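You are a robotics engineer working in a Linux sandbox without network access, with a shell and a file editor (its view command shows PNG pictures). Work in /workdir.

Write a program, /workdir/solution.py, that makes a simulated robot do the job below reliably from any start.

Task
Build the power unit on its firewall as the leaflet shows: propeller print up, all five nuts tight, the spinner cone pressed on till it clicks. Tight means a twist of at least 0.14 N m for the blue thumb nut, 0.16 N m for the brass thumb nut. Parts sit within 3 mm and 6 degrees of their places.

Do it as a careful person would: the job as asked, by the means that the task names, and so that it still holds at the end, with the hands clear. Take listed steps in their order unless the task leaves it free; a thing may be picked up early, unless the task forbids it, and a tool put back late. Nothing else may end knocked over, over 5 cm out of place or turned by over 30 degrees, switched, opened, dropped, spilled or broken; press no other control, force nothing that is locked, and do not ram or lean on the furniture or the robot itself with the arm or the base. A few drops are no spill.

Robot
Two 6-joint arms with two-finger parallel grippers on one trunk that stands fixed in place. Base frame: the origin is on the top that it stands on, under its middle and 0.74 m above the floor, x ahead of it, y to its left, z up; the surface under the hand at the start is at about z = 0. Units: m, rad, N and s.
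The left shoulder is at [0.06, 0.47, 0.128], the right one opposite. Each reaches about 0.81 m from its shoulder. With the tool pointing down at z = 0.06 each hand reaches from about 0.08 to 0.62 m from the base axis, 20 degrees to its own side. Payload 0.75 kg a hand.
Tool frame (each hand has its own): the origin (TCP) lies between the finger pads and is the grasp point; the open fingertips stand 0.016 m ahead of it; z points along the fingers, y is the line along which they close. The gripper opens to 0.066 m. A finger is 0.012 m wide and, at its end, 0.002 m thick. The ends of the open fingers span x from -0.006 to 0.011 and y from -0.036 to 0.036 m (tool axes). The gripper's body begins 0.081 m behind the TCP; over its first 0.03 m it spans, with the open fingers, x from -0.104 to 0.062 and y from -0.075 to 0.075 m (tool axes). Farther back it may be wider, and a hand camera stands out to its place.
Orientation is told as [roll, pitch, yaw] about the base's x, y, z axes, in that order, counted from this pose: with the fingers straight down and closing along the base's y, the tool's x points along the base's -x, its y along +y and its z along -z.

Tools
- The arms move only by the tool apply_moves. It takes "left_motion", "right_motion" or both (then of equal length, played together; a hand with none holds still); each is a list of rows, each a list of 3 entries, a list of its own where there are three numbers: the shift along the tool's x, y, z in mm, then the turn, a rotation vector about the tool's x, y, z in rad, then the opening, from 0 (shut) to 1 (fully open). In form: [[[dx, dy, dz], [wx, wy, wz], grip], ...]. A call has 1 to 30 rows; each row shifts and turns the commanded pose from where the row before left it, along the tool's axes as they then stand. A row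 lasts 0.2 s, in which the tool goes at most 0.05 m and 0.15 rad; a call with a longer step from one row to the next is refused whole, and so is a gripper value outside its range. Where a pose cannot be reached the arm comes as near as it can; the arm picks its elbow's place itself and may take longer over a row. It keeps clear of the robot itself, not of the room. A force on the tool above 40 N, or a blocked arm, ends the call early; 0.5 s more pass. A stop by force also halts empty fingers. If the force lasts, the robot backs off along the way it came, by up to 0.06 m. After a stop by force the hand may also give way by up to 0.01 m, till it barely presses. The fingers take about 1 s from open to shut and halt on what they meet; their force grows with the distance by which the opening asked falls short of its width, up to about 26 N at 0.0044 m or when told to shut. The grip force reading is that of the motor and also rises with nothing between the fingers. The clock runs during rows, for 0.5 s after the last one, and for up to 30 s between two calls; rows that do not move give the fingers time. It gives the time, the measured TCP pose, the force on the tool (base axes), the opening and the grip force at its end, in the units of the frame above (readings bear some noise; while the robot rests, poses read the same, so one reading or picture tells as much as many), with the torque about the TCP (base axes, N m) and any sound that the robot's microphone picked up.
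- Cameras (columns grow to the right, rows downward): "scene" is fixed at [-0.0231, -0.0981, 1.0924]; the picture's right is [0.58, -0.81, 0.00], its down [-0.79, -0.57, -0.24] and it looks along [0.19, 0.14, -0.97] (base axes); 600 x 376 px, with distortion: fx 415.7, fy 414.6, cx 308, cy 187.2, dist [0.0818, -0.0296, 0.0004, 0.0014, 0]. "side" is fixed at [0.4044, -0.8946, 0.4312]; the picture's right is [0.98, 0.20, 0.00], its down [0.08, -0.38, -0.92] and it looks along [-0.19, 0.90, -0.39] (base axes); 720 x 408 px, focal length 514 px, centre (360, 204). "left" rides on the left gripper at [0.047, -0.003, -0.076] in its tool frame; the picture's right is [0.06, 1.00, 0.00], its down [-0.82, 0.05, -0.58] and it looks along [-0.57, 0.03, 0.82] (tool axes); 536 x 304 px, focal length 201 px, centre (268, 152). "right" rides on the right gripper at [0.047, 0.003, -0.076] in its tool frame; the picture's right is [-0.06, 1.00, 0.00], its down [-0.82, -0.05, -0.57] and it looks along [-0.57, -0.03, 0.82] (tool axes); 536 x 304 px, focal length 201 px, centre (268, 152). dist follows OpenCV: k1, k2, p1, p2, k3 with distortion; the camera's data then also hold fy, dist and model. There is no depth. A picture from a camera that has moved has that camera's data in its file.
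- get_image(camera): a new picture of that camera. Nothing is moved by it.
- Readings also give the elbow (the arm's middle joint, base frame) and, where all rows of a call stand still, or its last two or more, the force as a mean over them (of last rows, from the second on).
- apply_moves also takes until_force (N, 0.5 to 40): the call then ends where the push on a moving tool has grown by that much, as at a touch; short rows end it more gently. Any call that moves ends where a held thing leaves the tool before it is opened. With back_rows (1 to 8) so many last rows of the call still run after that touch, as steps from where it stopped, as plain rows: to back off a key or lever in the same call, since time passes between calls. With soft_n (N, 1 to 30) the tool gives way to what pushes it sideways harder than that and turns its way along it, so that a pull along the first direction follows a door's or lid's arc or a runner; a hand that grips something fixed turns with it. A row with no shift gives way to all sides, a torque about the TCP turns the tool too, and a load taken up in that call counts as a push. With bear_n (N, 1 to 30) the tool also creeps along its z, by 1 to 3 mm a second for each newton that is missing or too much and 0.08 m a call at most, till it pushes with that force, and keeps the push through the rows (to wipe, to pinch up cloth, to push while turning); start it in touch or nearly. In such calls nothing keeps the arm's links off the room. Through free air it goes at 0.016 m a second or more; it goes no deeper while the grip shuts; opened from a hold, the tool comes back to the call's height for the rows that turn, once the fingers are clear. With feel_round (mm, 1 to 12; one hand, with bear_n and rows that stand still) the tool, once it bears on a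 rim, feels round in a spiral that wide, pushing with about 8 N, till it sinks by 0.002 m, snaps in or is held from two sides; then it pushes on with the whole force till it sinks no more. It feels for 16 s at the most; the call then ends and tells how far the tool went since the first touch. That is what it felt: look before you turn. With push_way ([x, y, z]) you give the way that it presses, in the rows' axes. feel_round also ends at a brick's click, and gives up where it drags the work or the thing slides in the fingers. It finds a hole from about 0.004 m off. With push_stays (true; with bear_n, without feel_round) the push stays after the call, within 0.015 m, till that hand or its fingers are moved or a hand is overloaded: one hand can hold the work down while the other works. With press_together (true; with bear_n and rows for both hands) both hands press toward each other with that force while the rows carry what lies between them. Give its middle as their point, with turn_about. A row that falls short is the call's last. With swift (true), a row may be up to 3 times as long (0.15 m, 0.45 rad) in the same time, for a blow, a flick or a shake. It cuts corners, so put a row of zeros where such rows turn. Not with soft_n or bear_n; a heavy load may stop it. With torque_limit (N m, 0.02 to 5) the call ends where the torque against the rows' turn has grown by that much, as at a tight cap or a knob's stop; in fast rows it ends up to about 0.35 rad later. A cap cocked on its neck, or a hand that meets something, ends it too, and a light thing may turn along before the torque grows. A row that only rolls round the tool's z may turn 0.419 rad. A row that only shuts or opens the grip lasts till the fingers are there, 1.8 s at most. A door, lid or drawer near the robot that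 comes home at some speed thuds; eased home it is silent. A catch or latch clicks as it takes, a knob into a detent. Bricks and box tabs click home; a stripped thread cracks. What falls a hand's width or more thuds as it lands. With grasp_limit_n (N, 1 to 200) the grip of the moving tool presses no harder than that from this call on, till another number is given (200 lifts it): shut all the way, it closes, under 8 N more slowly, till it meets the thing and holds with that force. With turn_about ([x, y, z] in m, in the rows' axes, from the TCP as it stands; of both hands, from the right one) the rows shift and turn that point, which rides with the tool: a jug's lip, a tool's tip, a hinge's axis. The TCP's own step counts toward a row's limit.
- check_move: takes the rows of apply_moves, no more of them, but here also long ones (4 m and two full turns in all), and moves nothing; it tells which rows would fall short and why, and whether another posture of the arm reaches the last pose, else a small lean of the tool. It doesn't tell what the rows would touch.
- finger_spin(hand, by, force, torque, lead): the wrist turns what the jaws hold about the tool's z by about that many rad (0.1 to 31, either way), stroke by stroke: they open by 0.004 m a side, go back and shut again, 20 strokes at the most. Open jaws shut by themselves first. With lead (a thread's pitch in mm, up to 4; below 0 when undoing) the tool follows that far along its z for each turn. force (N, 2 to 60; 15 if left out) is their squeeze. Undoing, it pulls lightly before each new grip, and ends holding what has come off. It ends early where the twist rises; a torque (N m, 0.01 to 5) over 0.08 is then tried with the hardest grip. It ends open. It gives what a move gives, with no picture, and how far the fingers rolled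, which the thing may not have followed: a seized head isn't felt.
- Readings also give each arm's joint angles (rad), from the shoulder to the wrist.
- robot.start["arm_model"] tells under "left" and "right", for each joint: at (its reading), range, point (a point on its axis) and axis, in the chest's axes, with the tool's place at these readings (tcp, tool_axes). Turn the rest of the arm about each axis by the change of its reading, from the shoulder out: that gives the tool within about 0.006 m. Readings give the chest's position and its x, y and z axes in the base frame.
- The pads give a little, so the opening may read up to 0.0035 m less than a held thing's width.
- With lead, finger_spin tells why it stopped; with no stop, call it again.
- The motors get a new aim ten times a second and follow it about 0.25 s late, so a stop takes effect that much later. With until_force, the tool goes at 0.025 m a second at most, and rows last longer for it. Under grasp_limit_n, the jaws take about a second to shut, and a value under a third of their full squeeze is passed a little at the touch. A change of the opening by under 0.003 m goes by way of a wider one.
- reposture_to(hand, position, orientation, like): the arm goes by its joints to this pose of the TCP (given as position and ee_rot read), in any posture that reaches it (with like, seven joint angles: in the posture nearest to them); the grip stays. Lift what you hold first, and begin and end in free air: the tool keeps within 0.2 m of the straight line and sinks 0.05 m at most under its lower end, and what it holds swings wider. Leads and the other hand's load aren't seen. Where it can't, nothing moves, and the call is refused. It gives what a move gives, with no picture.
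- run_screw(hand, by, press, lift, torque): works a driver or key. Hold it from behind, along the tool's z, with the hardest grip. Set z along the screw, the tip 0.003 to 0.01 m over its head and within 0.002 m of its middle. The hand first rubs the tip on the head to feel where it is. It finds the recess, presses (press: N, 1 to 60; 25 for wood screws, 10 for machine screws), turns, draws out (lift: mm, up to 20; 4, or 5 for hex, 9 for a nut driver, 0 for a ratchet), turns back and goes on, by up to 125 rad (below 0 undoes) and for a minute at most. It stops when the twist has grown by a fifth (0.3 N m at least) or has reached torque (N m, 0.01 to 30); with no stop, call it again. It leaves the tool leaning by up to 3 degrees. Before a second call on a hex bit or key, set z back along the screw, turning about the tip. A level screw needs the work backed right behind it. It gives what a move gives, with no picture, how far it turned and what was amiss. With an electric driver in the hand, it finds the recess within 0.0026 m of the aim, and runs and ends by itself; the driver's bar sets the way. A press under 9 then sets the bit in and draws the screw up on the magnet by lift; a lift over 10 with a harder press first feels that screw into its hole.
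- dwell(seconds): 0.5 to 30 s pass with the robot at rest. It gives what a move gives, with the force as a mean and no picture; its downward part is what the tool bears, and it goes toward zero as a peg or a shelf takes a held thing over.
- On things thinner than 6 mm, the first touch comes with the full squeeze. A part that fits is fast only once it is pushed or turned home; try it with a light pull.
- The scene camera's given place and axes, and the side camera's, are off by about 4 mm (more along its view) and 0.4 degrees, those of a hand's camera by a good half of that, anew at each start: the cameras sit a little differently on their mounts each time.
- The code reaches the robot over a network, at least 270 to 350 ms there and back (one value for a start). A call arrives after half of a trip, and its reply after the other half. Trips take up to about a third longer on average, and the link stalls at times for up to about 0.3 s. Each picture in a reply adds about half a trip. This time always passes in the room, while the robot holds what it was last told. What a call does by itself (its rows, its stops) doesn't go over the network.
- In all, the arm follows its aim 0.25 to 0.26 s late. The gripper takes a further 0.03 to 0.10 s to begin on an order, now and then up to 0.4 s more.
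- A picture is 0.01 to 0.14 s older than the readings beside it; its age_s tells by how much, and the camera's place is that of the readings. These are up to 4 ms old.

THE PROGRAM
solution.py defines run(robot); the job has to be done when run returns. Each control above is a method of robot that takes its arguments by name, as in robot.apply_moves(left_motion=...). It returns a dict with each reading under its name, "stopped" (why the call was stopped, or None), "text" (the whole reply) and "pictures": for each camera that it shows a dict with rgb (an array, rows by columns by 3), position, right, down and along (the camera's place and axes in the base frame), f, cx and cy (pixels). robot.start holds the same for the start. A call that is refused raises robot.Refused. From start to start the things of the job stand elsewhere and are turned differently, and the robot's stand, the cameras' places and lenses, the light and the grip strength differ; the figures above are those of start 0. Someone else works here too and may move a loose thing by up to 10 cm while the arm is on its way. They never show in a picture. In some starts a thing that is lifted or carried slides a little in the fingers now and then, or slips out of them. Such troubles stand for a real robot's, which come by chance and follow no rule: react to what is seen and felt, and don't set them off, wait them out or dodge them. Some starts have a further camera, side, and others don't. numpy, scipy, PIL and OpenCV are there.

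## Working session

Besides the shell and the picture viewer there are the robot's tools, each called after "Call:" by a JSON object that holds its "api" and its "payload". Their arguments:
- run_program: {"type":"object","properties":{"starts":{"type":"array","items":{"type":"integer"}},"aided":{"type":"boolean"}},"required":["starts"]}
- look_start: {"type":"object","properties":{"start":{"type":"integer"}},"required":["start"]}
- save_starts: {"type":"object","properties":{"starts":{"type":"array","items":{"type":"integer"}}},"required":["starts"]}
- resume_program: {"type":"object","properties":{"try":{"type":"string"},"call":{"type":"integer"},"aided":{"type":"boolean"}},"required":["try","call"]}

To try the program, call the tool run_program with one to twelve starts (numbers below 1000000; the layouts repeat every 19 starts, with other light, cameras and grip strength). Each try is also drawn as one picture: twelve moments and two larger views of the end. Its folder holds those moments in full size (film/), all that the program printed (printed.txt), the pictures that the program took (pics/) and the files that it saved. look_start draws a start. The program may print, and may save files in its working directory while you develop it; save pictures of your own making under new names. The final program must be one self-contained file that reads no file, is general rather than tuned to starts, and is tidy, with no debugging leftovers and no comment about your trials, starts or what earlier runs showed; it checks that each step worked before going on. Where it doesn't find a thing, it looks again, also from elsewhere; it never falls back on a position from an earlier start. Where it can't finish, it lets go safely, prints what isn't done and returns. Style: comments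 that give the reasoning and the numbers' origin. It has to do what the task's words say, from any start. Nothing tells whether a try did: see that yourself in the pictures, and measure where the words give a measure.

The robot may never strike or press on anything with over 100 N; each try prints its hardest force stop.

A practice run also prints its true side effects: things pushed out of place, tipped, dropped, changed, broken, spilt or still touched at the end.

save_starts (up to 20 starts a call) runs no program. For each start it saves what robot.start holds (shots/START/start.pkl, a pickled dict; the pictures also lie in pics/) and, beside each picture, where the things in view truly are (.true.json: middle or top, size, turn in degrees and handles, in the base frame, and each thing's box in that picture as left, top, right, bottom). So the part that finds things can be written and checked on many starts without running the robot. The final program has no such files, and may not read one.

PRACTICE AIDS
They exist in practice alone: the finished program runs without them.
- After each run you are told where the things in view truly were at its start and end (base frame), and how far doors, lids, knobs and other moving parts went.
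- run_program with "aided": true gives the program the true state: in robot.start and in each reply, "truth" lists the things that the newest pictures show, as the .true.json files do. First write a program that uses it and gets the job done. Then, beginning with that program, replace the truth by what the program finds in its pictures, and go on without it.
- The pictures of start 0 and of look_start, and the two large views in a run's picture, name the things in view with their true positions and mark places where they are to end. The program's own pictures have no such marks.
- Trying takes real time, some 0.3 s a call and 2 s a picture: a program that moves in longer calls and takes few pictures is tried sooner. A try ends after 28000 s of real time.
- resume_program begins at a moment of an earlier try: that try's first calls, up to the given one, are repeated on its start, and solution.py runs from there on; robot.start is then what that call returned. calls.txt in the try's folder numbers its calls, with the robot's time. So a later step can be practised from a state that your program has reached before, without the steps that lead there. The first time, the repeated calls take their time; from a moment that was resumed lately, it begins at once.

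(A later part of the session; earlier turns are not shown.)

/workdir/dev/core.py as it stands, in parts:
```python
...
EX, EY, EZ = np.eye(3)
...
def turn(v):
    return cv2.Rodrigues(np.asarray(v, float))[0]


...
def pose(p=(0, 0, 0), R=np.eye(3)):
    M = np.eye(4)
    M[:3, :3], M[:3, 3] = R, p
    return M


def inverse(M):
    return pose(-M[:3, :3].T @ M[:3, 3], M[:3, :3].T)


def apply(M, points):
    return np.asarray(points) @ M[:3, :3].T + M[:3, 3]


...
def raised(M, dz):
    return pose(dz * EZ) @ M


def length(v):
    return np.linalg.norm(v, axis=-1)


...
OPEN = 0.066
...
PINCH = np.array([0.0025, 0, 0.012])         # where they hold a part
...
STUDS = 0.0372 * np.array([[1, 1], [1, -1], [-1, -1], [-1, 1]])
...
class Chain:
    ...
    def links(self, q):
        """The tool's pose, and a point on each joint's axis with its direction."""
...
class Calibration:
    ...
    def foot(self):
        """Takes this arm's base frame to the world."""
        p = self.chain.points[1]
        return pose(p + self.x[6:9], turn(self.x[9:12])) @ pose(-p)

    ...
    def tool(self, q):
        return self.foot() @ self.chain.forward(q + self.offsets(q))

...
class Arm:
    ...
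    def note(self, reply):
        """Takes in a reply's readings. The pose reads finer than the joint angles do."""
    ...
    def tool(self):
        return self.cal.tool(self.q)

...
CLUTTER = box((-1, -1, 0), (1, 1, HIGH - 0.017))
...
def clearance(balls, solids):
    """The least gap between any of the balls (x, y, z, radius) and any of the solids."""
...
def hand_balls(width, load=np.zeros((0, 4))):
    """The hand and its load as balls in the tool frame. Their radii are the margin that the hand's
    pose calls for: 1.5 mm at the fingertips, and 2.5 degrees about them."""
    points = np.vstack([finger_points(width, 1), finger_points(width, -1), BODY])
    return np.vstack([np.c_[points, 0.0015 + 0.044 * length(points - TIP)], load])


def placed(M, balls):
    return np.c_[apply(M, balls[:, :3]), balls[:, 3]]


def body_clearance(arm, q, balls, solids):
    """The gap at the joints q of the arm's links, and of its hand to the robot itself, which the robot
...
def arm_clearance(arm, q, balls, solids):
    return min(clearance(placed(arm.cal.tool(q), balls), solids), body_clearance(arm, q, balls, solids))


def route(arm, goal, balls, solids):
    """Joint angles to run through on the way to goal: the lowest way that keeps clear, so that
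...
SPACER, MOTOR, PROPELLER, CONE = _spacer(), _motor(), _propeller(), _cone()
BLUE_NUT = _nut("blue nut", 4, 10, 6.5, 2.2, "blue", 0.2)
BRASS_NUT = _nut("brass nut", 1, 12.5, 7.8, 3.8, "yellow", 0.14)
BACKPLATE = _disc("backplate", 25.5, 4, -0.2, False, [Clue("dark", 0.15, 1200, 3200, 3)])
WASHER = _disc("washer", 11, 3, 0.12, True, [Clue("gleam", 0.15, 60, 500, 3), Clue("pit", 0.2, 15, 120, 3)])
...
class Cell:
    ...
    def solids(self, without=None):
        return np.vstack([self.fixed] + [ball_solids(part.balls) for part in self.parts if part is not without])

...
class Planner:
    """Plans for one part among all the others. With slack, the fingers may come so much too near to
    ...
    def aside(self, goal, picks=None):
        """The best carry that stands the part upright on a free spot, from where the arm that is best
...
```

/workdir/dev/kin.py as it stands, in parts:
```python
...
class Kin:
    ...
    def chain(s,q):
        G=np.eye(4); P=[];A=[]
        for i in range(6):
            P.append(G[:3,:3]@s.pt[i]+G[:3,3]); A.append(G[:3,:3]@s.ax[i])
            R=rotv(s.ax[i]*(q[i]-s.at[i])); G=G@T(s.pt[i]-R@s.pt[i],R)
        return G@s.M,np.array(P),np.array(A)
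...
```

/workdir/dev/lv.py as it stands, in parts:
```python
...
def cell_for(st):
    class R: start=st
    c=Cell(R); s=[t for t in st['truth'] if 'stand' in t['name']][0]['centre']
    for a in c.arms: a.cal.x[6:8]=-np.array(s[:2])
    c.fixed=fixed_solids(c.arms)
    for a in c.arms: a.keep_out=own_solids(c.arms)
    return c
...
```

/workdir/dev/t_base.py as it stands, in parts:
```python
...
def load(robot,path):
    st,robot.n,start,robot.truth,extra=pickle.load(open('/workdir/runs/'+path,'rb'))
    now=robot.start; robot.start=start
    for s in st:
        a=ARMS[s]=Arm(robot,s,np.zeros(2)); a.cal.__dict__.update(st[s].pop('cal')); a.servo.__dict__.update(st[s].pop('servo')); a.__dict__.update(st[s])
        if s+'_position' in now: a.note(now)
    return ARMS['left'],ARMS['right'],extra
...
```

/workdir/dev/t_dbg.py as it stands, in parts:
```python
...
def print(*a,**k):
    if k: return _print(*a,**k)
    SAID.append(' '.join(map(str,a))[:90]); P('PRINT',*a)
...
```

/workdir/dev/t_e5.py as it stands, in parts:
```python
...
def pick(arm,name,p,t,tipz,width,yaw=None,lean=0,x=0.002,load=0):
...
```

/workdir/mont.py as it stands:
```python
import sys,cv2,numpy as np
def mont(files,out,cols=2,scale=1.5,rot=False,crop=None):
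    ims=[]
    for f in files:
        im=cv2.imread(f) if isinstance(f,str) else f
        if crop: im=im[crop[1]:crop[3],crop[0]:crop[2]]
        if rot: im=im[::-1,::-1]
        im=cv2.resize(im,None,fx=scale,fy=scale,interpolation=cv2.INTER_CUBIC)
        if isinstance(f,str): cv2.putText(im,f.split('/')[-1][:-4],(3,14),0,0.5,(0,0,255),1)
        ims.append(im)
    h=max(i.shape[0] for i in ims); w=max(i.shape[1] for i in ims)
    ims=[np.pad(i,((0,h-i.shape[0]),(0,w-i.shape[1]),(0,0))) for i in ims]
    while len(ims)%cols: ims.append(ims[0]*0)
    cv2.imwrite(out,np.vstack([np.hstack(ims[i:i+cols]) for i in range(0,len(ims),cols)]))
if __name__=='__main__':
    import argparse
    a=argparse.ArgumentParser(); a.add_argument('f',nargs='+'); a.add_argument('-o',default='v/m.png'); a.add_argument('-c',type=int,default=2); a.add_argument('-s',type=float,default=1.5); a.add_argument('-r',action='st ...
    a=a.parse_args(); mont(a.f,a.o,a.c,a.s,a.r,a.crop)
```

```bash
cd /workdir && cat dev/lv.py dev/k2.py dev/mk.py dev/t_dbg.py dev/t_job.py; cat dev/dryall.sh
```

```text
import sys; sys.path.insert(0,'/workdir/dev'); sys.path.insert(0,'/workdir')
from core import *
from mont import mont
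import pickle
np.set_printoptions(precision=2,suppress=True,linewidth=220)
def views(run):
    st,LOG=pickle.load(open('/workdir/runs/'+run+'/log.pkl','rb'))
    out=[]
    for n,k,o in LOG:
        if n=='view':
            if 'png' in o['pic']: o['pic']['rgb']=cv2.imdecode(o['pic']['png'],1)
            v=View(o['pic'],o['C']); v.hide_fingers(o['tool'],o['opening']); v.truth=o.get('truth'); v.ok=o.get('ok'); v.__dict__.update(tag=o.get('tag',''),side=k,tool=o['tool'],opening=o['opening'],n=o.get('n'),other=o.get('other')); out.append(v)
    return st,out
def bgr(v): return np.ascontiguousarray(v.rgb[...,::-1].astype(np.uint8))
def crop(v,p,half,size=240,gain=1):
    uv=v.project(np.array(p,float)); s=size/(2*half*v.f/max(((np.array(p)-v.C[:3,3])@v.C[:3,2]),0.02))
    A=np.array([[s,0,size/2-s*uv[0]],[0,s,size/2-s*uv[1]]])
    im=cv2.warpAffine(np.clip(bgr(v)*float(gain),0,255).astype(np.uint8),A,(size,size),flags=cv2.INTER_CUBIC)
    return im,A
def truths(st,name):
    s=[t for t in st['truth'] if 'stand' in t['name']][0]
    return [(np.array(t['centre'])-np.r_[s['centre'][:2],0],t) for t in st['truth'] if name in t['name']]
def ortho(v,T,a,b,c,ra,rb,s,step,gain=1.2,flip=False):
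    A,B=np.meshgrid(np.arange(ra[0],ra[1],1/s),np.arange(rb[0],rb[1],1/s))
    if flip: B=B[::-1]
    P=np.zeros(A.shape+(3,)); P[...,a]=A*MM; P[...,b]=B*MM; P[...,3-a-b]=c*MM
    uv=v.project(apply(T,P)).astype(np.float32)
    im=np.clip(cv2.remap(v.rgb,uv,None,cv2.INTER_CUBIC)[...,::-1]*gain,0,255).astype(np.uint8).copy(); o=im.copy()
    for x in range(int(np.ceil(ra[0]/step))*step,ra[1],step):
        cv2.line(o,(int((x-ra[0])*s),0),(int((x-ra[0])*s),2000),(255,0,255) if x==0 else (0,200,0),1)
        for i in (im,o): cv2.putText(i,str(x),(int((x-ra[0])*s)+2,12),0,0.4,(255,0,0))
    for x in range(int(np.ceil(rb[0]/step))*step,rb[1],step):
        y=int((x-rb[0])*s); y=im.shape[0]-1-y if flip else y
        cv2.line(o,(0,y),(2000,y),(255,0,255) if x==0 else (0,200,0),1)
        for i in (im,o): cv2.putText(i,str(x),(2,y-2),0,0.4,(255,0,0))
    return cv2.addWeighted(im,0.6,o,0.4,0)
def side(v,p,*a,**k):
    return ortho(v,pose(p,turn((bearing(p-v.C[:3,3])-np.pi/2)*EZ)),0,2,0,*a,flip=True,**k)

import glob
def runs(p): return sorted(r.split('/')[-1] for r in glob.glob('/workdir/runs/'+p+'*'))
def seen(st,v,name):
    s=[t for t in st['truth'] if 'stand' in t['name']][0]
    return [(np.array(t['centre'])-np.r_[s['centre'][:2],0],t) for t in v.truth if name in t['name']]
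def cell_for(st):
    class R: start=st
    c=Cell(R); s=[t for t in st['truth'] if 'stand' in t['name']][0]['centre']
    for a in c.arms: a.cal.x[6:8]=-np.array(s[:2])
    c.fixed=fixed_solids(c.arms)
    for a in c.arms: a.keep_out=own_solids(c.arms)
    return c
ALL=lambda: runs('013')+runs('014')
NAME={SPACER:'spacer',MOTOR:'electric',BLUE_NUT:'blue',BACKPLATE:'backplate',PROPELLER:'wooden',WASHER:'washer',BRASS_NUT:'brass',CONE:'cone'}
KN={v:k for k,v in NAME.items()}
def overlay(v,kind,P,half=None,size=200,text=''):
    im,A=crop(v,apply(P,kind.middle[:3,3]),half or max(kind.radius,kind.height/2)*1.6,size)
    for piece,pts,uv,n in outline(kind,P,v):
        for p in (uv@A[:,:2].T+A[:,2]): cv2.circle(im,(int(p[0]*16),int(p[1]*16)),12,(0,255,0) if piece.face==0 else (255,0,255),-1,cv2.LINE_AA,4)
    cv2.putText(im,text,(2,12),0,0.4,(0,0,255)); return im
def closeups(st,V,kind):
    for i,v in enumerate(V[:-1]):
        if NAME[kind] in v.tag and v.tag.endswith('0') and V[i+1].tag.endswith('1'):
            c=seen(st,V[i+1],NAME[kind])
            if c: yield [v,V[i+1]],min(c,key=lambda c:length(v.project(c[0])-[268,90])+length(V[i+1].project(c[0])-[268,90]))
from lv import *
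import time
for L in (7,5,14,0,13):
    st,ps=pickle.load(open('v/lay%d.pkl'%L,'rb')); c=cell_for(st)
    nuts=[p for p in c.parts if p.kind is BLUE_NUT]; sp=[p for p in c.parts if p.kind is SPACER]
    for p,s,xy in zip(nuts,sp,STUDS): p.pose=pose([*xy,0.068]); p.fitted=True; s.pose=pose([*xy,0.034]); s.fitted=True
    m=[p for p in c.parts if p.kind is MOTOR][0]; m.pose=pose([0,0,0.059]); m.fitted=True
    def go(nut):
      for d in ((0,0),(0.004,0),(0.008,0)):
        for a in c.arms: a.cal.x[6:8]-=d
        t=time.time(); arm,s=Planner(c,nut).over_nut(); print(arm.side[0],(s.M[:2,2]/DEG).round(1),'q2 %.2f'%arm.joints(s.M)[2],'%.1fs'%(time.time()-t),end=' ')
        for a in c.arms: a.cal.x[6:8]+=d
      print()
    for nut in nuts: print(L,end=' '); go(nut)
    for k,z,y in ((BACKPLATE,.103,0),(PROPELLER,.107,np.pi/2),(WASHER,.118,0),(BRASS_NUT,.129,0)):
        p=[p for p in c.parts if p.kind is k][0]; p.pose=pose([0,0,z],turn(y*EZ)); p.fitted=True
    print(L,'brass',end=' '); go(p)
import sys,glob
parts=sorted(glob.glob('/workdir/src/*.py'))
txt=''.join(open(p).read() for p in parts)
open('/workdir/dev/core.py','w').write(txt)
if len(sys.argv)>1: txt+=''.join(open(a).read() for a in sys.argv[1:])
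open('/workdir/solution.py','w').write(txt.rstrip()+'\n')
import pickle,time,os,sys,traceback
LOG=[]
go=run
START=int(os.getcwd().split('start')[-1]) if 'start' in os.getcwd() else -1
OUT=open('out.txt','w',buffering=1) if START>=0 else sys.stdout
SPY=[None]
def P(*a): print('%d %.0f %.0f'%(SPY[0].n,SPY[0].t,time.process_time()),*a,file=OUT)
class Spy:
    def __init__(s,r): s.r=r; s.start=r.start; s.Refused=r.Refused; s.n=0; s.t=0; s.truth=r.start.get('truth'); SPY[0]=s; s.last=None
    def __getattr__(s,n):
        def f(**k):
            o=getattr(s.r,n)(**k); s.n+=1; s.t=o.get('t',s.t); s.last=o
            LOG.append((n,k,{a:b for a,b in o.items() if a not in('pictures','truth')}))
            if o.get('truth'): s.truth=o['truth']
            b=brief(o).split('|',1)
            if n!='get_image' and len(b)>1: P('   >>',b[1][:260])
            return o
        return f
def brief(r):
    return ' | '.join(l for l in r['text'].split('\n') if not l.startswith(('left_','right_','chest','left joints','right joints'))).replace('; the commanded pose is now the measured one','')
TAG=['']; SAID=[]; _print=print
def print(*a,**k):
    if k: return _print(*a,**k)
    SAID.append(' '.join(map(str,a))[:90]); P('PRINT',*a)
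_look=Cell.look
def look(self,arm):
    k=len(arm.cal.sightings); pred=arm.cal.camera(arm.q)[0]
    view=_look(self,arm); d=difference(view.C,pred); pic=self.robot.last['pictures'][arm.side]
    if len(arm.cal.sightings)==k or abs(d[:3]).max()>0.001: P('   look',arm.side,len(arm.cal.sightings)>k,(d[:3]/MM).round(1),(d[3:]/DEG).round(2))
    pic=dict(pic); pic['png']=cv2.imencode('.png',pic.pop('rgb'))[1]
    LOG.append(('view',arm.side,dict(pic=pic,C=view.C,tool=view.tool,opening=arm.opening,tag=TAG[0] or sys._getframe(1).f_code.co_name,n=self.robot.n,truth=self.robot.last.get('truth'),ok=len(arm.cal.sightings)>k)))
    view.n=self.robot.n
    return view
Cell.look=look
def truths(robot,name,truth=None):
    st=[t for t in robot.start['truth'] if 'stand' in t['name']][0]
    return [(np.array(t['centre'])-np.r_[st['centre'][:2],0],t) for t in (truth or robot.start['truth']) if name in t['name']]
def run(robot):
    robot=Spy(robot); np.set_printoptions(suppress=True,linewidth=200)
    try: go(robot)
    except Exception: P(traceback.format_exc()); print('CRASH')
    finally: P('END'); _print(*SAID[-3:],'| t %.0f'%robot.t,sep=' ; '); pickle.dump((robot.start,LOG),open('log.pkl','wb'))
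NAME={SPACER:'spacer',MOTOR:'electric',BLUE_NUT:'blue',BACKPLATE:'backplate',PROPELLER:'wooden',WASHER:'washer',BRASS_NUT:'brass',CONE:'cone'}
def r1(x,n=1): return np.round(x,n).tolist()
def versus(kind,Pz):
    R=SPY[0]
    if Pz is None: return 'None'
    m=apply(Pz,kind.middle[:3,3]); s='at %s tilt %.1f'%(r1(m/MM),tilt_of(Pz)/DEG)+(' yaw %.1f'%(bearing(Pz[:3,0])/DEG) if kind.symmetry else '')
    if not R.start.get('truth'): return s
    c=truths(R,NAME[kind],R.truth)
    if not c: return s+' (no truth)'
    q,t=min(c,key=lambda c:length(c[0]-m))
    return s+' ERR %s true tilt %d'%(r1((m-q)/MM),t['tilt'])+(' dyaw %.1f'%(wrap(bearing(Pz[:3,0])-t['yaw']*DEG,2*np.pi/kind.symmetry)/DEG) if kind.symmetry else '')
def wrapm(cls,name,before=None,after=None):
    f=getattr(cls,name)
    def g(self,*a,**k):
        if before: before(self,*a,**k)
        o=f(self,*a,**k)
        if after: after(self,o,*a,**k)
        return o
    setattr(cls,name,g)
FITS=[]
_fit=fit_part
def fit_part(kind,prior,cov,views,*a,**k):
    o=_fit(kind,prior,cov,views,*a,**k); who=sys._getframe(1).f_code.co_name
    who='gauge' if who=='<genexpr>' else who
    if who in('take','gauge','on_pin'):
        P('     fit',who,r1(o.shares,2),'merit %.0f'%o.merit,'d',r1(difference(o.pose,prior)[:3]/MM),r1(difference(o.pose,prior)[3:]/DEG))
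        LOG.append(('fit',who,dict(kind=kind.name,prior=prior,cov=cov,n=[v.n for v in views],pose=o.pose,shares=o.shares)))
    return o
lean=lambda M: np.arccos(np.clip(-M[2,2],-1,1))/DEG
AIM=[None]
wrapm(Cell,'inspect',lambda s,p:P('INSPECT',p.kind.name),lambda s,o,p:P('  inspected',versus(p.kind,p.pose)))
wrapm(Cell,'hunt',lambda s,p,*a,**k:P('  HUNT',p.kind.name,a[:1],k),lambda s,o,p,*a,**k:P('  hunted',o,versus(p.kind,p.pose)))
wrapm(Cell,'survey',lambda s:P('SURVEY',[p.kind.name for p in s.parts if p.pose is None][:3]))
wrapm(Job,'plan',None,lambda s,o,*a:P('  plan','direct' if o[1] else 'ASIDE',o[0].arm.side,'cost %.1f lean %.0f/%.0f'%(o[0].cost,lean(o[0].pick.M),lean(o[0].put.M)),'goal',r1(o[0].goal[:3,3]/MM),'tilt %.0f'%(tilt_of(o[0].goal)/DEG),'q',r1(o[0].put.high,2)))
wrapm(Job,'take',None,lambda s,o,p,c:P('  taken opening',c.arm.opening,'pinch',r1(apply(s.cell.held[1],p.kind.pinch*EZ)/MM)))
wrapm(Job,'gauge',None,lambda s,o:P('  gauged',versus(s.cell.held[0].kind,s.cell.working.tool@o),'bias',r1((o[:3,3]-s.cell.held[1][:3,3])/MM)))
wrapm(Job,'press_home',None,lambda s,o,k,f,g:P('  pressed',o,r1((apply(s.cell.working.tool,f)-g[:3,3])/MM)))
wrapm(Job,'on_pin',None,lambda s,o,p:P('  on_pin',versus(p.kind,o if o is not None else p.pose),'' if o is not None else 'NOT SEEN'))
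wrapm(Job,'spin_down',lambda s,n,st:P('SCREW',n.kind.name,r1(n.pose[:3,3]/MM)))
def _rg(s,o,n,pt,a):
    AIM[0]=pt,apply(s.cell.stand@n.pose,(n.kind.pinch+0.001)*EZ); P('    regrip z %.2f'%(n.pose[2,3]/MM),'off',r1((apply(s.cell.working.tool,pt)-AIM[0][1])/MM),s.cell.working.opening)
wrapm(Job,'regrip',None,_rg)
wrapm(Job,'tighten',None,lambda s,o,n,st:P('  tighten',o))
def _st(s,o):
    R=SPY[0]; t=[t for t in R.truth or [] if 'stand' in t['name']]; s0=[t for t in R.start.get('truth') or [] if 'stand' in t['name']]
    P('  stand',r1(difference(s.stand,np.eye(4))[[0,1,5]]/[MM,MM,DEG]),t and (r1((np.array(t[0]['centre'])-s0[0]['centre'])[:2]/MM),t[0]['yaw']-s0[0]['yaw']))
wrapm(Cell,'check_stand',None,_st)
wrapm(Job,'recover',lambda s,g:P('  RECOVER',s.cell.working and s.cell.working.opening))
wrapm(Job,'put_down',None,lambda s,o,c:P('  put down'))
wrapm(Job,'do',lambda s,st:P('STEP',st.kind.name),lambda s,o,st:[P('   state',p.kind.name,versus(p.kind,p.pose)) for p in s.cell.parts if p.kind is PROPELLER and p.fitted])
def _g(s,o,point,target,*a,**k):
    AIM[0]=point,target; P('     glide to z %.1f off'%(target[2]/MM),r1((apply(s.tool,point)-target)/MM),'F',r1(s.force))
wrapm(Arm,'glide',None,_g)
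wrapm(Arm,'bear',None,lambda s,o,n,w,**k:P('     bear',n,k or '','%.1f'%(w/MM),'off',r1((apply(s.tool,AIM[0][0])-AIM[0][1])/MM),'F',r1(s.force)))
def _r(s,o,a,*b,**k):
    if a>0: P('     roll %.2f'%a,o,'at %.2f tw %.3f'%(s.rolled,s.twist),'tip',r1((apply(s.tool,AIM[0][0])-AIM[0][1])/MM),'F',r1(s.force),s.opening)
wrapm(Arm,'roll',None,_r)
cd /workdir; seq 0 18 | xargs -P2 -I{} sh -c 'timeout 280 python3 dev/dry.py {} 2>&1 | tail -4 | cut -c1-170'
```

```bash
cd /workdir && cat src/d_view.py; cat dev/dry.py
```

```text
# ------------------------------------------------------------------------------------------------
# Pictures. Each one is matched to the board's ruling and the firewall's edges to get its true pose.
# ------------------------------------------------------------------------------------------------
def sample(image, uv):
    """The image at fractional pixel positions, 0 outside it."""
    flat = uv.reshape(-1, 2).astype(np.float32)
    grid = np.vstack([flat, np.zeros((1024 - len(flat) % 1024, 2), np.float32)]).reshape(-1, 1024, 2)
    values = cv2.remap(image, grid, None, cv2.INTER_LINEAR)
    return values.reshape((-1,) + image.shape[2:])[:len(flat)].reshape(uv.shape[:-1] + image.shape[2:])


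def blur(image, sigma):
    return cv2.GaussianBlur(image, (0, 0), sigma)


def peaks(profiles, offsets):
    """The place, to a fraction of a step, and the height of each row's maximum (0 at a row's end)."""
    i, k = profiles[:, 1:-1].argmax(1) + 1, np.arange(len(profiles))
    a, b, c = profiles[k, i - 1], profiles[k, i], profiles[k, i + 1]
    between = np.clip(0.5 * (a - c) / np.minimum(a - 2 * b + c, -1e-9), -0.5, 0.5)
    return offsets[i] + between * (offsets[1] - offsets[0]), b * ((b >= a) & (b >= c))


def _ruling():
    """Points on the board's lines with the lines' directions, but for those under the stand."""
    rows = [(x, y, 0, 1) for x in np.arange(-3, 4) * GRID for y in np.arange(-0.43, 0.431, 0.01)]
    rows += [(x, y, 1, 0) for y in np.arange(-8, 9) * GRID for x in np.arange(-0.155, 0.156, 0.01)]
    rows = np.array(rows) + np.r_[BOARD_MIDDLE, 0, 0]
    rows = rows[(abs(rows[:, :2]) > BASE_HALF + 0.01).any(1)]
    return np.c_[rows[:, :2], np.full(len(rows), BOARD_TOP)], np.c_[rows[:, 2:], np.zeros(len(rows))]


def _ply_edges():
    """Points on the firewall's outline, anticlockwise, but for those under its two clamps."""
    points, ways = [], []
    for k in range(4):
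        out, way = heading(k * np.pi / 2), heading((k + 1) * np.pi / 2)
        for s in np.arange(-0.048, 0.049, 0.004):
            if k % 2 == 0 or abs(s) > 0.014:
                points.append(out * PLY_HALF + way * s + PLY_TOP * EZ)
                ways.append(way)
    return np.array(points), np.array(ways)


RULING, PLY_EDGES = _ruling(), _ply_edges()


class View:
    """A hand camera's picture with the camera's true pose C."""

    def __init__(self, picture, C):
        self.rgb, self.C = picture["rgb"].astype(np.float32), C
        self.f, self.centre = picture["f"], np.array([picture["cx"], picture["cy"]]) - 0.5
        self.size = np.array(self.rgb.shape[1::-1])
        self.hidden = np.zeros(self.rgb.shape[:2], np.uint8)

    def hide_fingers(self, tool, width):
        for side in (1, -1):
            outline = cv2.convexHull(self.project(apply(tool, finger_points(width, side))).astype(np.float32))
            cv2.fillConvexPoly(self.hidden, outline.round().astype(np.int32), 1)
        self.hidden = cv2.dilate(self.hidden, np.ones((5, 5), np.uint8))

    def project(self, points, C=None):
        C = self.C if C is None else C
        local = (points - C[:3, 3]) @ C[:3, :3]
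        return local[..., :2] / np.maximum(local[..., 2:], 1e-3) * self.f + self.centre

    def ray(self, uv):
        local = (np.asarray(uv, float) - self.centre) / self.f
        return np.concatenate([local, np.ones(local.shape[:-1] + (1,))], -1) @ self.C[:3, :3].T

    def on_plane(self, uv, z):
        ray = self.ray(uv)
        return self.C[:3, 3] + ray * ((z - self.C[2, 3]) / np.minimum(ray[..., 2:], -1e-3))

    def shows(self, uv, margin=2):
        inside = ((uv > margin) & (uv < self.size - 1 - margin)).all(-1)
        at = np.clip(uv + 0.5, 0, self.size - 1).astype(int)
        return inside & (self.hidden[at[..., 1], at[..., 0]] == 0)

    @cached_property
    def features(self):
        """Images, by name, that depend little on the light: the table and the board count as grey."""
        uv = np.mgrid[4:self.size[0]:8, 4:self.size[1]:8].reshape(2, -1).T
        xy, colours = self.on_plane(uv, 0)[:, :2], self.rgb[uv[:, 1], uv[:, 0]]
        grey = self.shows(uv) & (xy > WORK_AREA[0]).all(1) & (xy < WORK_AREA[1]).all(1) & (colours.min(1) > 45)
        r, g, b = cv2.split(blur(self.rgb, 0.5) / (np.median(colours[grey], axis=0) if grey.sum() > 30 else 130))
        light, window = np.log((r + g + b) / 3 + 0.15), np.ones((11, 11), np.uint8)
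        return {"light": light, "dark": -light, "blue": (b - r) / (b + r + 0.15),
                "yellow": (g - b) / (g + b + 0.15), "red": (r - g) / (r + g + 0.15),
                "pit": cv2.morphologyEx(light, cv2.MORPH_BLACKHAT, window),
                "gleam": cv2.morphologyEx(light, cv2.MORPH_TOPHAT, window)}

    def across(self, image, points, ways, reach, along):
        """Profiles of the image across projected lines: those points that show, their pixels,
        the pixel normals (to the right of the way, seen from above), the offsets, the profiles."""
        uv = self.project(points)
        keep = self.shows(uv) & (length(points - self.C[:3, 3]) < 0.55)
        points, uv = points[keep], uv[keep]
        tangent = unit(self.project(points + ways[keep] * MM) - uv)
        normal = np.c_[-tangent[:, 1], tangent[:, 0]]
        offsets = np.arange(-reach - 1, reach + 1.01, 0.5)
        grid = (uv[:, None, None] + offsets[:, None, None] * normal[:, None, None]
                + np.arange(-along, along + 1)[:, None] * tangent[:, None, None])
        return points, uv, normal, offsets, sample(image, grid).mean(2)


class BoardMatch:
    """Finds a view's camera pose from the ruling and the firewall, starting from a prediction."""

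    def __init__(self, view, stand):
        self.view, self.stand = view, stand
        # The ruling is thin, a few percent lighter than the grey board: a top-hat of the log image.
        grey = blur(np.log(view.rgb.mean(2) + 8), 0.8)
        lines = grey - cv2.morphologyEx(grey, cv2.MORPH_OPEN, np.ones((9, 9), np.uint8))
        smooth = np.log(blur(view.rgb, 1) + 8)
        tint = smooth - smooth.mean(2, keepdims=True)
        plain = (smooth.mean(2) > np.log(70)) & (abs(tint).max(2) < 0.15) & (view.hidden == 0)
        self.plain = cv2.erode(plain.astype(np.uint8), np.ones((7, 7), np.uint8))
        self.lines = np.clip(lines - cv2.blur(lines, (15, 15)), -0.06, 0.06) * self.plain
        self.wood = blur(view.rgb[..., :2].mean(2) - view.rgb[..., 2], 0.6)

    def _ruling_matches(self, reach):
        """Points that are found within reach (px): the points, normals, pixels found, weights."""
        points, uv, normal, offsets, profiles = self.view.across(self.lines, *RULING, reach, 4)
        where, height = peaks(profiles, offsets)
        keep = height > 0.008
        return points[keep], normal[keep], (uv + where[:, None] * normal)[keep], np.minimum(height[keep] / 0.03, 1)

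    def _ply_matches(self, stand, reach):
        points, ways = apply(stand, PLY_EDGES[0]), PLY_EDGES[1] @ stand[:3, :3].T
        # Where the plywood's side shows, its outline isn't that of its top.
        sharp = (unit(self.view.C[:3, 3] - points) * np.cross(ways, EZ)).sum(1) < 0.1
        points, uv, normal, offsets, profiles = self.view.across(self.wood, points[sharp], ways[sharp], reach + 0.5, 2)
        where, height = peaks(profiles[:, :-2] - profiles[:, 2:], offsets[1:-1])
        uv = uv + where[:, None] * normal
        keep = (height > 12) & self.view.shows(uv + 3 * normal) & self.view.shows(uv - 3 * normal)
        return points[keep], normal[keep], uv[keep], np.ones(keep.sum())

    def _refine(self, C, predicted, firmness, reaches):
        view = self.view
        for reach in reaches:
            view.C = C
            points, normal, uv, weight = map(np.concatenate, zip(self._ruling_matches(reach), self._ply_matches(self.stand, reach)))
            for _ in range(3):
                error = ((view.project(points, C) - uv) * normal).sum(1)
                J = np.array([((view.project(points, nudged(C, d)) - uv) * normal).sum(1) - error
                              for d in 1e-5 * np.eye(6)]).T / 1e-5
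                # 0.6 px of noise a point, and next to no say for points that are far off.
                W = weight / (1 + (error / max(reach / 2, 0.7)) ** 2) ** 2 / 0.6 ** 2
                information, slope = J.T @ (J * W[:, None]), J.T @ (W * error)
                step = -np.linalg.solve(information + firmness, slope + firmness @ difference(C, predicted))
                C = nudged(C, step)
        off = difference(C, predicted)
        support = (weight * np.exp(-2 * error ** 2)).sum()
        return support - min(off @ firmness @ off, 100) / 2, support, weight.sum(), C, information, slope + information @ step

    def _guesses(self, predicted, cov):
        """The likeliest of many poses drawn about the prediction, by a blurred copy of the lines."""
        view = self.view
        soft = blur(np.maximum(self.lines, 0), 1.5)
        soft = (soft - cv2.blur(soft, (17, 17))) * self.plain
        edge = length(np.dstack([cv2.Sobel(blur(self.wood, 1.5), -1, *d) for d in ((1, 0), (0, 1))]))
        edge = np.minimum(edge / 100, 1) * 0.02
        draws = np.random.default_rng(0).multivariate_normal(np.zeros(6), cov, 2500, method="eigh")
        poses = np.array([nudged(predicted, x) for x in draws])
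        scores = np.zeros(len(poses))
        for image, points in ((soft, RULING[0][::2]), (edge, apply(self.stand, PLY_EDGES[0][::2]))):
            points = points[(abs(view.project(points, predicted) - view.centre) < view.centre + 20).all(1)]
            local = (points - poses[:, None, :3, 3]) @ poses[:, :3, :3]
            scores += sample(image, local[..., :2] / np.maximum(local[..., 2:], 1e-3) * view.f + view.centre).sum(1)
        return list(poses[np.argsort(-scores)[:6]])

    def fit(self, predicted, cov, guesses=None):
        """Sets the view's pose; gives what Calibration.add needs, or None if the match is poor."""
        firmness = np.linalg.inv(cov)
        sure = np.sqrt(np.trace(cov[:3, :3])) / 0.15 + np.sqrt(np.trace(cov[3:, 3:])) < 3 / self.view.f
        if sure:
            fits = [self._refine(predicted, predicted, firmness, (3, 2, 1.5))]
        else:
            guesses = guesses or [predicted] + self._guesses(predicted, cov)
            fits = [self._refine(C, predicted, firmness, (6, 4, 3, 2, 1.5)) for C in guesses]
        _, support, total, C, information, slope = max(fits, key=lambda fit: fit[0])
        good = support > (15 if sure else 70) and support > 0.65 * total
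        self.view.C = C if good else predicted
        return (C, information, slope) if good else None

    def _follow_stand(self, stand, reaches):
        view, firmness = self.view, np.diag(np.array([0.003, 0.003, 3 * DEG]) ** -2)
        for reach in reaches:
            points, normal, uv, _ = self._ply_matches(stand, reach)
            error = ((view.project(points) - uv) * normal).sum(1)
            ways = EX, EY, np.cross(EZ, points - stand[:3, 3])
            J = np.array([((view.project(points + 1e-5 * way) - uv) * normal).sum(1) - error for way in ways]).T / 1e-5
            step = np.zeros(3)
            for _ in range(4):
                W = 1 / (1 + ((error + J @ step) / max(reach / 2, 0.7)) ** 2) ** 2 / 0.6 ** 2
                H = J.T @ (J * W[:, None]) + firmness
                step = -np.linalg.solve(H, J.T @ (W * error) + firmness @ difference(stand, self.stand)[[0, 1, 5]])
            stand = nudged(stand, np.r_[step[:2], 0, 0, 0, step[2]])
        return np.exp(-2 * error ** 2).sum(), np.sqrt(np.diag(np.linalg.inv(H))), stand

    def stand_pose(self):
        """The stand isn't fixed to the board, and may creep while a nut is tightened. Gives its pose,
        or None if the view doesn't show enough of the firewall's edges."""
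        fits = [self._follow_stand(self.stand, (3, 2, 1.5))]
        fits += [self._follow_stand(pose(shift) @ self.stand, (9, 6, 3, 2, 1.5)) for shift in [np.zeros(3), *ring(0.01, 0, 6)]]
        support, spread, stand = max(fits, key=lambda fit: fit[0] - 1000 * length(difference(fit[2], self.stand)[:2]))
        return stand if support > 18 and (spread < [0.0003, 0.0003, 0.4 * DEG]).all() else None

    def first_fit(self, predicted, cov):
        """As fit, while the stand's place is not yet known: the ruling repeats, so the search starts
        from a square of wood in a dark frame."""
        view, step = self.view, 0.004
        axis = np.arange(-0.3, 0.3, step)
        plane = np.stack(np.meshgrid(axis, axis, [PLY_TOP], indexing="ij"), -1)[:, :, 0]
        wood = sample(np.clip(self.wood / (view.rgb.mean(2) + 20) * 5 - 0.5, 0, 1), view.project(plane))
        inner, outer = int(2 * PLY_HALF / step) | 1, int(0.14 / step) | 1
        fill = cv2.blur(wood, (inner, inner))
        score = fill - (cv2.blur(wood, (outer, outer)) * outer ** 2 - fill * inner ** 2) / (outer ** 2 - inner ** 2)
        if score.max() < 0.45:
            return None
        C = nudged(predicted, np.r_[-plane[np.unravel_index(score.argmax(), score.shape)][:2], 0, 0, 0, 0])
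        orbit = np.vstack([np.cross(np.eye(3), C[:3, 3] - PLY_TOP * EZ).T, np.eye(3)])    # round the firewall
        spread = orbit @ orbit.T * 0.045 ** 2 + np.diag([0.003] * 3 + [0.002] * 3) ** 2
        return self.fit(predicted, cov, [C] + self._guesses(C, spread))


"""Dry run of the job without pictures."""
import sys,time; sys.path.insert(0,'/workdir/dev'); sys.path.insert(0,'/workdir')
import core as S, pickle, numpy as np, types
sys.modules['solution']=S
import fake
L=int(sys.argv[1]); st,ps=pickle.load(open('v/lay%d.pkl'%L,'rb'))
class F(fake.Fake):
    def __init__(s):
        s.start=st; s.t=0; s.n=0; s.turned=0; s.width=0.01
        s.ch={k:S.Chain(s.start,k) for k in('left','right')}; s.q={k:np.array(s.start[k+'_joint angles'])[S.Chain.MOVING] for k in s.ch}
        s.M={k:s.ch[k].forward(s.q[k]) for k in s.ch}; s.g={k:.066 for k in s.ch}
    def apply_moves(s,**k):
        o=super().apply_moves(**k); s.n+=1
        for side in s.ch:
            if s.g[side]==0: o[side+'_opening']=s.width-0.0015
        if k.get('torque_limit')==0.12:
            s.turned+=1
            if s.turned%9==0: o['stopped']='torque'
        s.slow=len(k.get('left_motion') or k.get('right_motion'))==2 and not k.get('torque_limit')
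        return o
f=F(); c=[t['centre'] for t in st['truth'] if 'stand' in t['name']][0]; pics=[0]
def look(self,arm):
    arm.cal.x[6:8]=-np.array(c[:2]); arm.cal.sightings.append(0); pics[0]+=1; f.t+=0.7
    return types.SimpleNamespace(tool=arm.tool,stand=1)
S.Cell.look=look
def refresh(self,views,near=None):
    global cell; cell=self
    if all(p.pose is None for p in self.parts):
        for p,(n,P) in zip(self.parts,ps): p.pose=P
S.Cell.refresh=refresh
def recognise(kind,xy,views):
    p=min((p for p in cell.parts if p.kind is kind and p.pose is not None),key=lambda p:S.length(p.middle-xy)); f.width=kind.width
    P=p.pose
    if getattr(p,'moved',0):
        t=S.tilt_of(P); rest=min([0,*kind.resting],key=lambda r:abs(r*S.DEG-t))*S.DEG
        ax=S.unit(np.cross(S.EZ,P[:3,2])); P=S.on_floor(kind,p.middle,S.turn(ax*(rest-t))@P[:3,:3],S.floor_at(P[:3,3]))
    p.moved=1
    return S.Fit(P,10,np.array([.8,.8]))
S.recognise=recognise
S.fit_part=lambda kind,P,*a,**k:S.Fit(P,10,np.array([.8]))
def bear(self,n,way,**o):
    self.glide(S.PINCH,S.apply(self.tool,S.PINCH)-S.EZ*max(way-0.003,0)); self.heard+='snap'; return True
S.Arm.bear=bear; S.Arm.twist=property(lambda s:0.3*f.slow)
_do=S.Job.do; T=[]
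def do(self,step): _do(self,step); T.append('%s %.0f'%(step.kind.name[:5],f.t))
S.Job.do=do
S.run(f); print(L,'time %.0f'%f.t,'calls',f.n,'pics',pics[0],'cpu %.0f'%time.process_time(),T)
```

```bash
cd /workdir && cat > dev/m1.py <<'E'
from lv import *
st,L=pickle.load(open('runs/020_start134/log.pkl','rb')); C=[l for l in L if l[0] not in('view','fit')]
c=cell_for(st); a=c.arms[0]
for n in (128,130,132,133):
    o=C[n-1][2]; a.note(o); b=hand_balls(OPEN)
    M,points,axes=a.chain.links(a.q)
    print(n,a.q,'tcp',o['left_position'],'body',body_clearance(a,a.q,b,c.fixed)*1000,'hand-keep',[round(clearance(placed(a.cal.foot()@M,b),k[None])*1000) for k in a.keep_out], 'pts',points.round(3).tolist())
    W=placed(M,b); i=length(W[:,:2]-[-0.02,0]).argmin(); print('   nearest hand ball',W[i].round(3))
print(C[131][2]['text'][:300])
print(st['pictures']['scene']['position'])
st,L=pickle.load(open('runs/020_start124/log.pkl','rb')); C=[l for l in L if l[0] not in('view','fit')]
c=cell_for(st); a=c.arms[1]; a.note(C[928][2]); print(a.q, a.tool)
E
timeout 100 python3 dev/m1.py; grep -l "meet the robot" runs/*/out.txt
```

```text
128 [ 2.26  0.11  1.72 -0.05  1.31  1.18] tcp [-0.175, 0.1675, 0.1436] body 57.41805464827 hand-keep [60, 60, 57, 60, 60, 60, 60] pts [[0.06, 0.47, 0.08], [0.06, 0.47, 0.128], [0.002, 0.399, 0.42], [-0.12, 0.25, 0.369], [-0.182, 0.175, 0.343], [-0.178, 0.171, 0.238]]
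   nearest hand ball [-0.1   0.08  0.28  0.01]
130 [ 2.05  0.3   1.46 -0.05  1.39  0.45] tcp [-0.1336, 0.0743, 0.1435] body 10.813931390613716 hand-keep [60, 60, 11, 60, 60, 60, 60] pts [[0.06, 0.47, 0.08], [0.06, 0.47, 0.128], [-0.007, 0.342, 0.397], [-0.097, 0.167, 0.361], [-0.142, 0.08, 0.343], [-0.138, 0.077, 0.238]]
   nearest hand ball [-0.06  0.05  0.22  0.01]
132 [ 2.18  0.45  1.21 -0.45  1.53  1.43] tcp [-0.1416, 0.0301, 0.1644] body 22.903721233647858 hand-keep [60, 60, 23, 60, 60, 60, 60] pts [[0.06, 0.47, 0.08], [0.06, 0.47, 0.128], [-0.046, 0.319, 0.372], [-0.16, 0.156, 0.353], [-0.218, 0.074, 0.344], [-0.178, 0.051, 0.25]]
   nearest hand ball [-0.1  -0.    0.33  0.01]
133 [ 2.18  0.45  1.21 -0.46  1.53  1.43] tcp [-0.1416, 0.0298, 0.1647] body 22.779859019479392 hand-keep [60, 60, 23, 60, 60, 60, 60] pts [[0.06, 0.47, 0.08], [0.06, 0.47, 0.128], [-0.046, 0.319, 0.371], [-0.161, 0.156, 0.353], [-0.218, 0.074, 0.344], [-0.178, 0.051, 0.25]]
   nearest hand ball [-0.1  -0.    0.33  0.01]
t: 305.7
left_position: [-0.1416, 0.0301, 0.1644]
left_ee_rot: [0.124, -0.44, -0.811]
left_force: [5.2, 9.0, -5.1]
left_torque: [0.1, -0.06, -0.19]
left_opening: 0.066
left_grasp_force: 0.0
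left_joint angles: [2.182, 0.452, 0.0, 1.213, -0.456, 1.524, 1.431]
left_elbow: [-0.0461, 0.319, 0.3719]
left 
[0.62 0.44 0.97]
[ 1.26  0.19  2.    0.93  1.53 -2.23] [[ 0.51  0.03 -0.86 -0.33]
 [-0.03 -1.   -0.05 -0.18]
 [-0.86  0.05 -0.51  0.13]
 [ 0.    0.    0.    1.  ]]
runs/011_start8/out.txt
runs/015_start80/out.txt
runs/020_start134/out.txt
```

View /workdir/start0/pics/000_side.png

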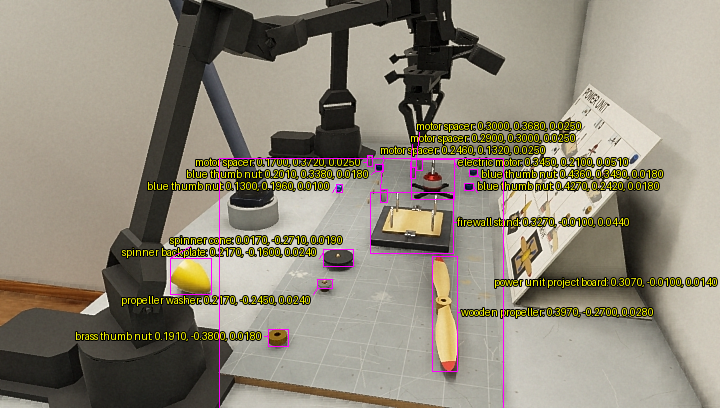

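```bash
cd /workdir && cat > dev/m2.py <<'E'
from lv import *
import json,time
j=json.load(open('start0/pics/000_side.json')); 
j=j.get('camera',j)
for uv in ((255,195),(232,135),(205,65)):
    d=np.array(j['along'])+np.array(j['right'])*(uv[0]-360)/514+np.array(j['down'])*(uv[1]-204)/514
    p=np.array(j['position']); print(p+d*(-p[1]/d[1]))
st,L=pickle.load(open('runs/020_start124/log.pkl','rb')); C=[l for l in L if l[0] not in('view','fit')]
c=cell_for(st); a=c.arms[1]; a.note(C[928][2])
nuts=[p for p in c.parts if p.kind is BLUE_NUT]; sp=[p for p in c.parts if p.kind is SPACER]
for p,s,xy in zip(nuts,sp,STUDS): p.pose=pose([*xy,0.063]); p.fitted=True; s.pose=pose([*xy,0.034]); s.fitted=True
for k,z,y in ((MOTOR,.059,0),(BACKPLATE,.103,0),(PROPELLER,.107,np.pi/2),(WASHER,.118,0),(BRASS_NUT,.121,0)):
    p=[p for p in c.parts if p.kind is k][0]; p.pose=pose([0,0,z],turn(y*EZ)); p.fitted=True
cone=[p for p in c.parts if p.kind is CONE][0]
f=[l[2] for l in L if l[0]=='fit' and l[1]=='take' and l[2]['kind']=='cone'][0]
cone.pose=f['prior']
t=time.time(); carry=Planner(c,cone).aside(pose([0,0,.107],turn(np.pi/2*EZ))); print(time.time()-t,carry.cost,carry.pick.high,carry.put.high)
a.q=carry.pick.high
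balls=hand_balls(0.048,placed(inverse(carry.hold),CONE.balls)); solids=np.vstack([c.solids(cone),CLUTTER])
for goal in (carry.put.high,np.array([1.56,0.83,0.78,-0.7,1.88,-1.1])):
  print('ends',[arm_clearance(a,q,balls,solids)*1000 for q in (a.q,goal)])
  t=time.time()
  try: k=route(a,goal,balls,solids); print(np.array(k),time.time()-t)
  except NoWay as e: print(e,time.time()-t); k=[goal]
  S=np.concatenate([np.linspace(p,q,8) for p,q in zip([a.q]+k,k)])
  print([ (round(clearance(placed(a.cal.tool(q),balls),solids)*1000),round(body_clearance(a,q,balls,solids)*1000)) for q in S])
E
timeout 200 python3 dev/m2.py
```

```text
[ 0.   -0.    0.05]
[-0.03  0.    0.17]
[-0.07  0.    0.3 ]
0.7545976638793945 5.216611162229723 [1.33 0.09 2.   0.75 1.4  0.99] [ 1.08  0.35  1.74  1.06  1.27 -1.99]
ends [np.float64(14.524173167075178), np.float64(17.71461129563058)]
[[ 1.33  0.05  1.94  0.74  1.48  1.06]
 [ 1.08  0.31  1.69  1.04  1.31 -1.92]
 [ 1.08  0.35  1.74  1.06  1.27 -1.99]] 0.1880035400390625
[(15, 27), (19, 27), (23, 27), (27, 27), (32, 27), (36, 27), (40, 27), (42, 27), (42, 27), (42, 27), (46, 31), (42, 27), (38, 23), (41, 26), (45, 32), (47, 45), (47, 45), (43, 43), (39, 42), (35, 40), (30, 38), (26, 37), (22, 36), (18, 35)]
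ends [np.float64(14.524173167075178), np.float64(15.348997350399886)]
[[ 1.33 -0.02  1.78  0.74  1.65  1.22]
 [ 1.56  0.83  0.78 -0.7   1.88 -1.1 ]
 [ 1.56  0.83  0.78 -0.7   1.88 -1.1 ]] 0.39305973052978516
[(15, 27), (29, 26), (40, 25), (39, 24), (39, 24), (40, 25), (41, 26), (42, 27), (42, 27), (28, 13), (23, 8), (22, 7), (23, 8), (21, 11), (18, 19), (16, 15), (16, 15), (16, 15), (16, 15), (16, 15), (16, 15), (16, 15), (16, 15), (16, 15)]
```

```bash
cd /workdir && cat >> dev/m2.py <<'E'
print('----')
a.note(C[928][2])
for dx in (0,0.004,-0.004):
  a.cal.x[6]+=dx
  H=inverse(raised(a.tool,0.024-apply(a.tool,PINCH)[2]))@cone.pose
  balls=hand_balls(0.048,placed(H,CONE.balls))
  goal=np.array([1.56,0.83,0.78,-0.7,1.88,-1.1])
  print('ends',[arm_clearance(a,q,balls,solids)*1000 for q in (a.q,goal)])
  t=time.time()
  try: k=route(a,goal,balls,solids); print(np.array(k),time.time()-t)
  except NoWay as e: print(e,time.time()-t); k=[goal]
  S=np.concatenate([np.linspace(p,q,8) for p,q in zip([a.q]+k,k)])
  print([ (round(clearance(placed(a.cal.tool(q),balls),solids)*1000),round(body_clearance(a,q,balls,solids)*1000)) for q in S])
  a.cal.x[6]-=dx
E
timeout 200 python3 dev/m2.py | sed -n '/----/,$p'
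```

```text
----
ends [np.float64(16.870979355243332), np.float64(15.348997350399886)]
no clear way for the right arm 0.28583788871765137
[(17, 33), (-1, 23), (-17, -4), (-23, -26), (-23, -30), (-18, -25), (-6, 9), (22, 15)]
ends [np.float64(16.87097935524336), np.float64(17.99946729422615)]
no clear way for the right arm 0.47701001167297363
[(17, 36), (-2, 27), (-19, -1), (-23, -22), (-23, -26), (-22, -22), (-8, 11), (18, 19)]
ends [np.float64(16.870979355243332), np.float64(11.370109785632971)]
no clear way for the right arm 0.6737279891967773
[(17, 31), (0, 20), (-15, -7), (-23, -30), (-23, -31), (-15, -28), (-2, 7), (26, 11)]
```

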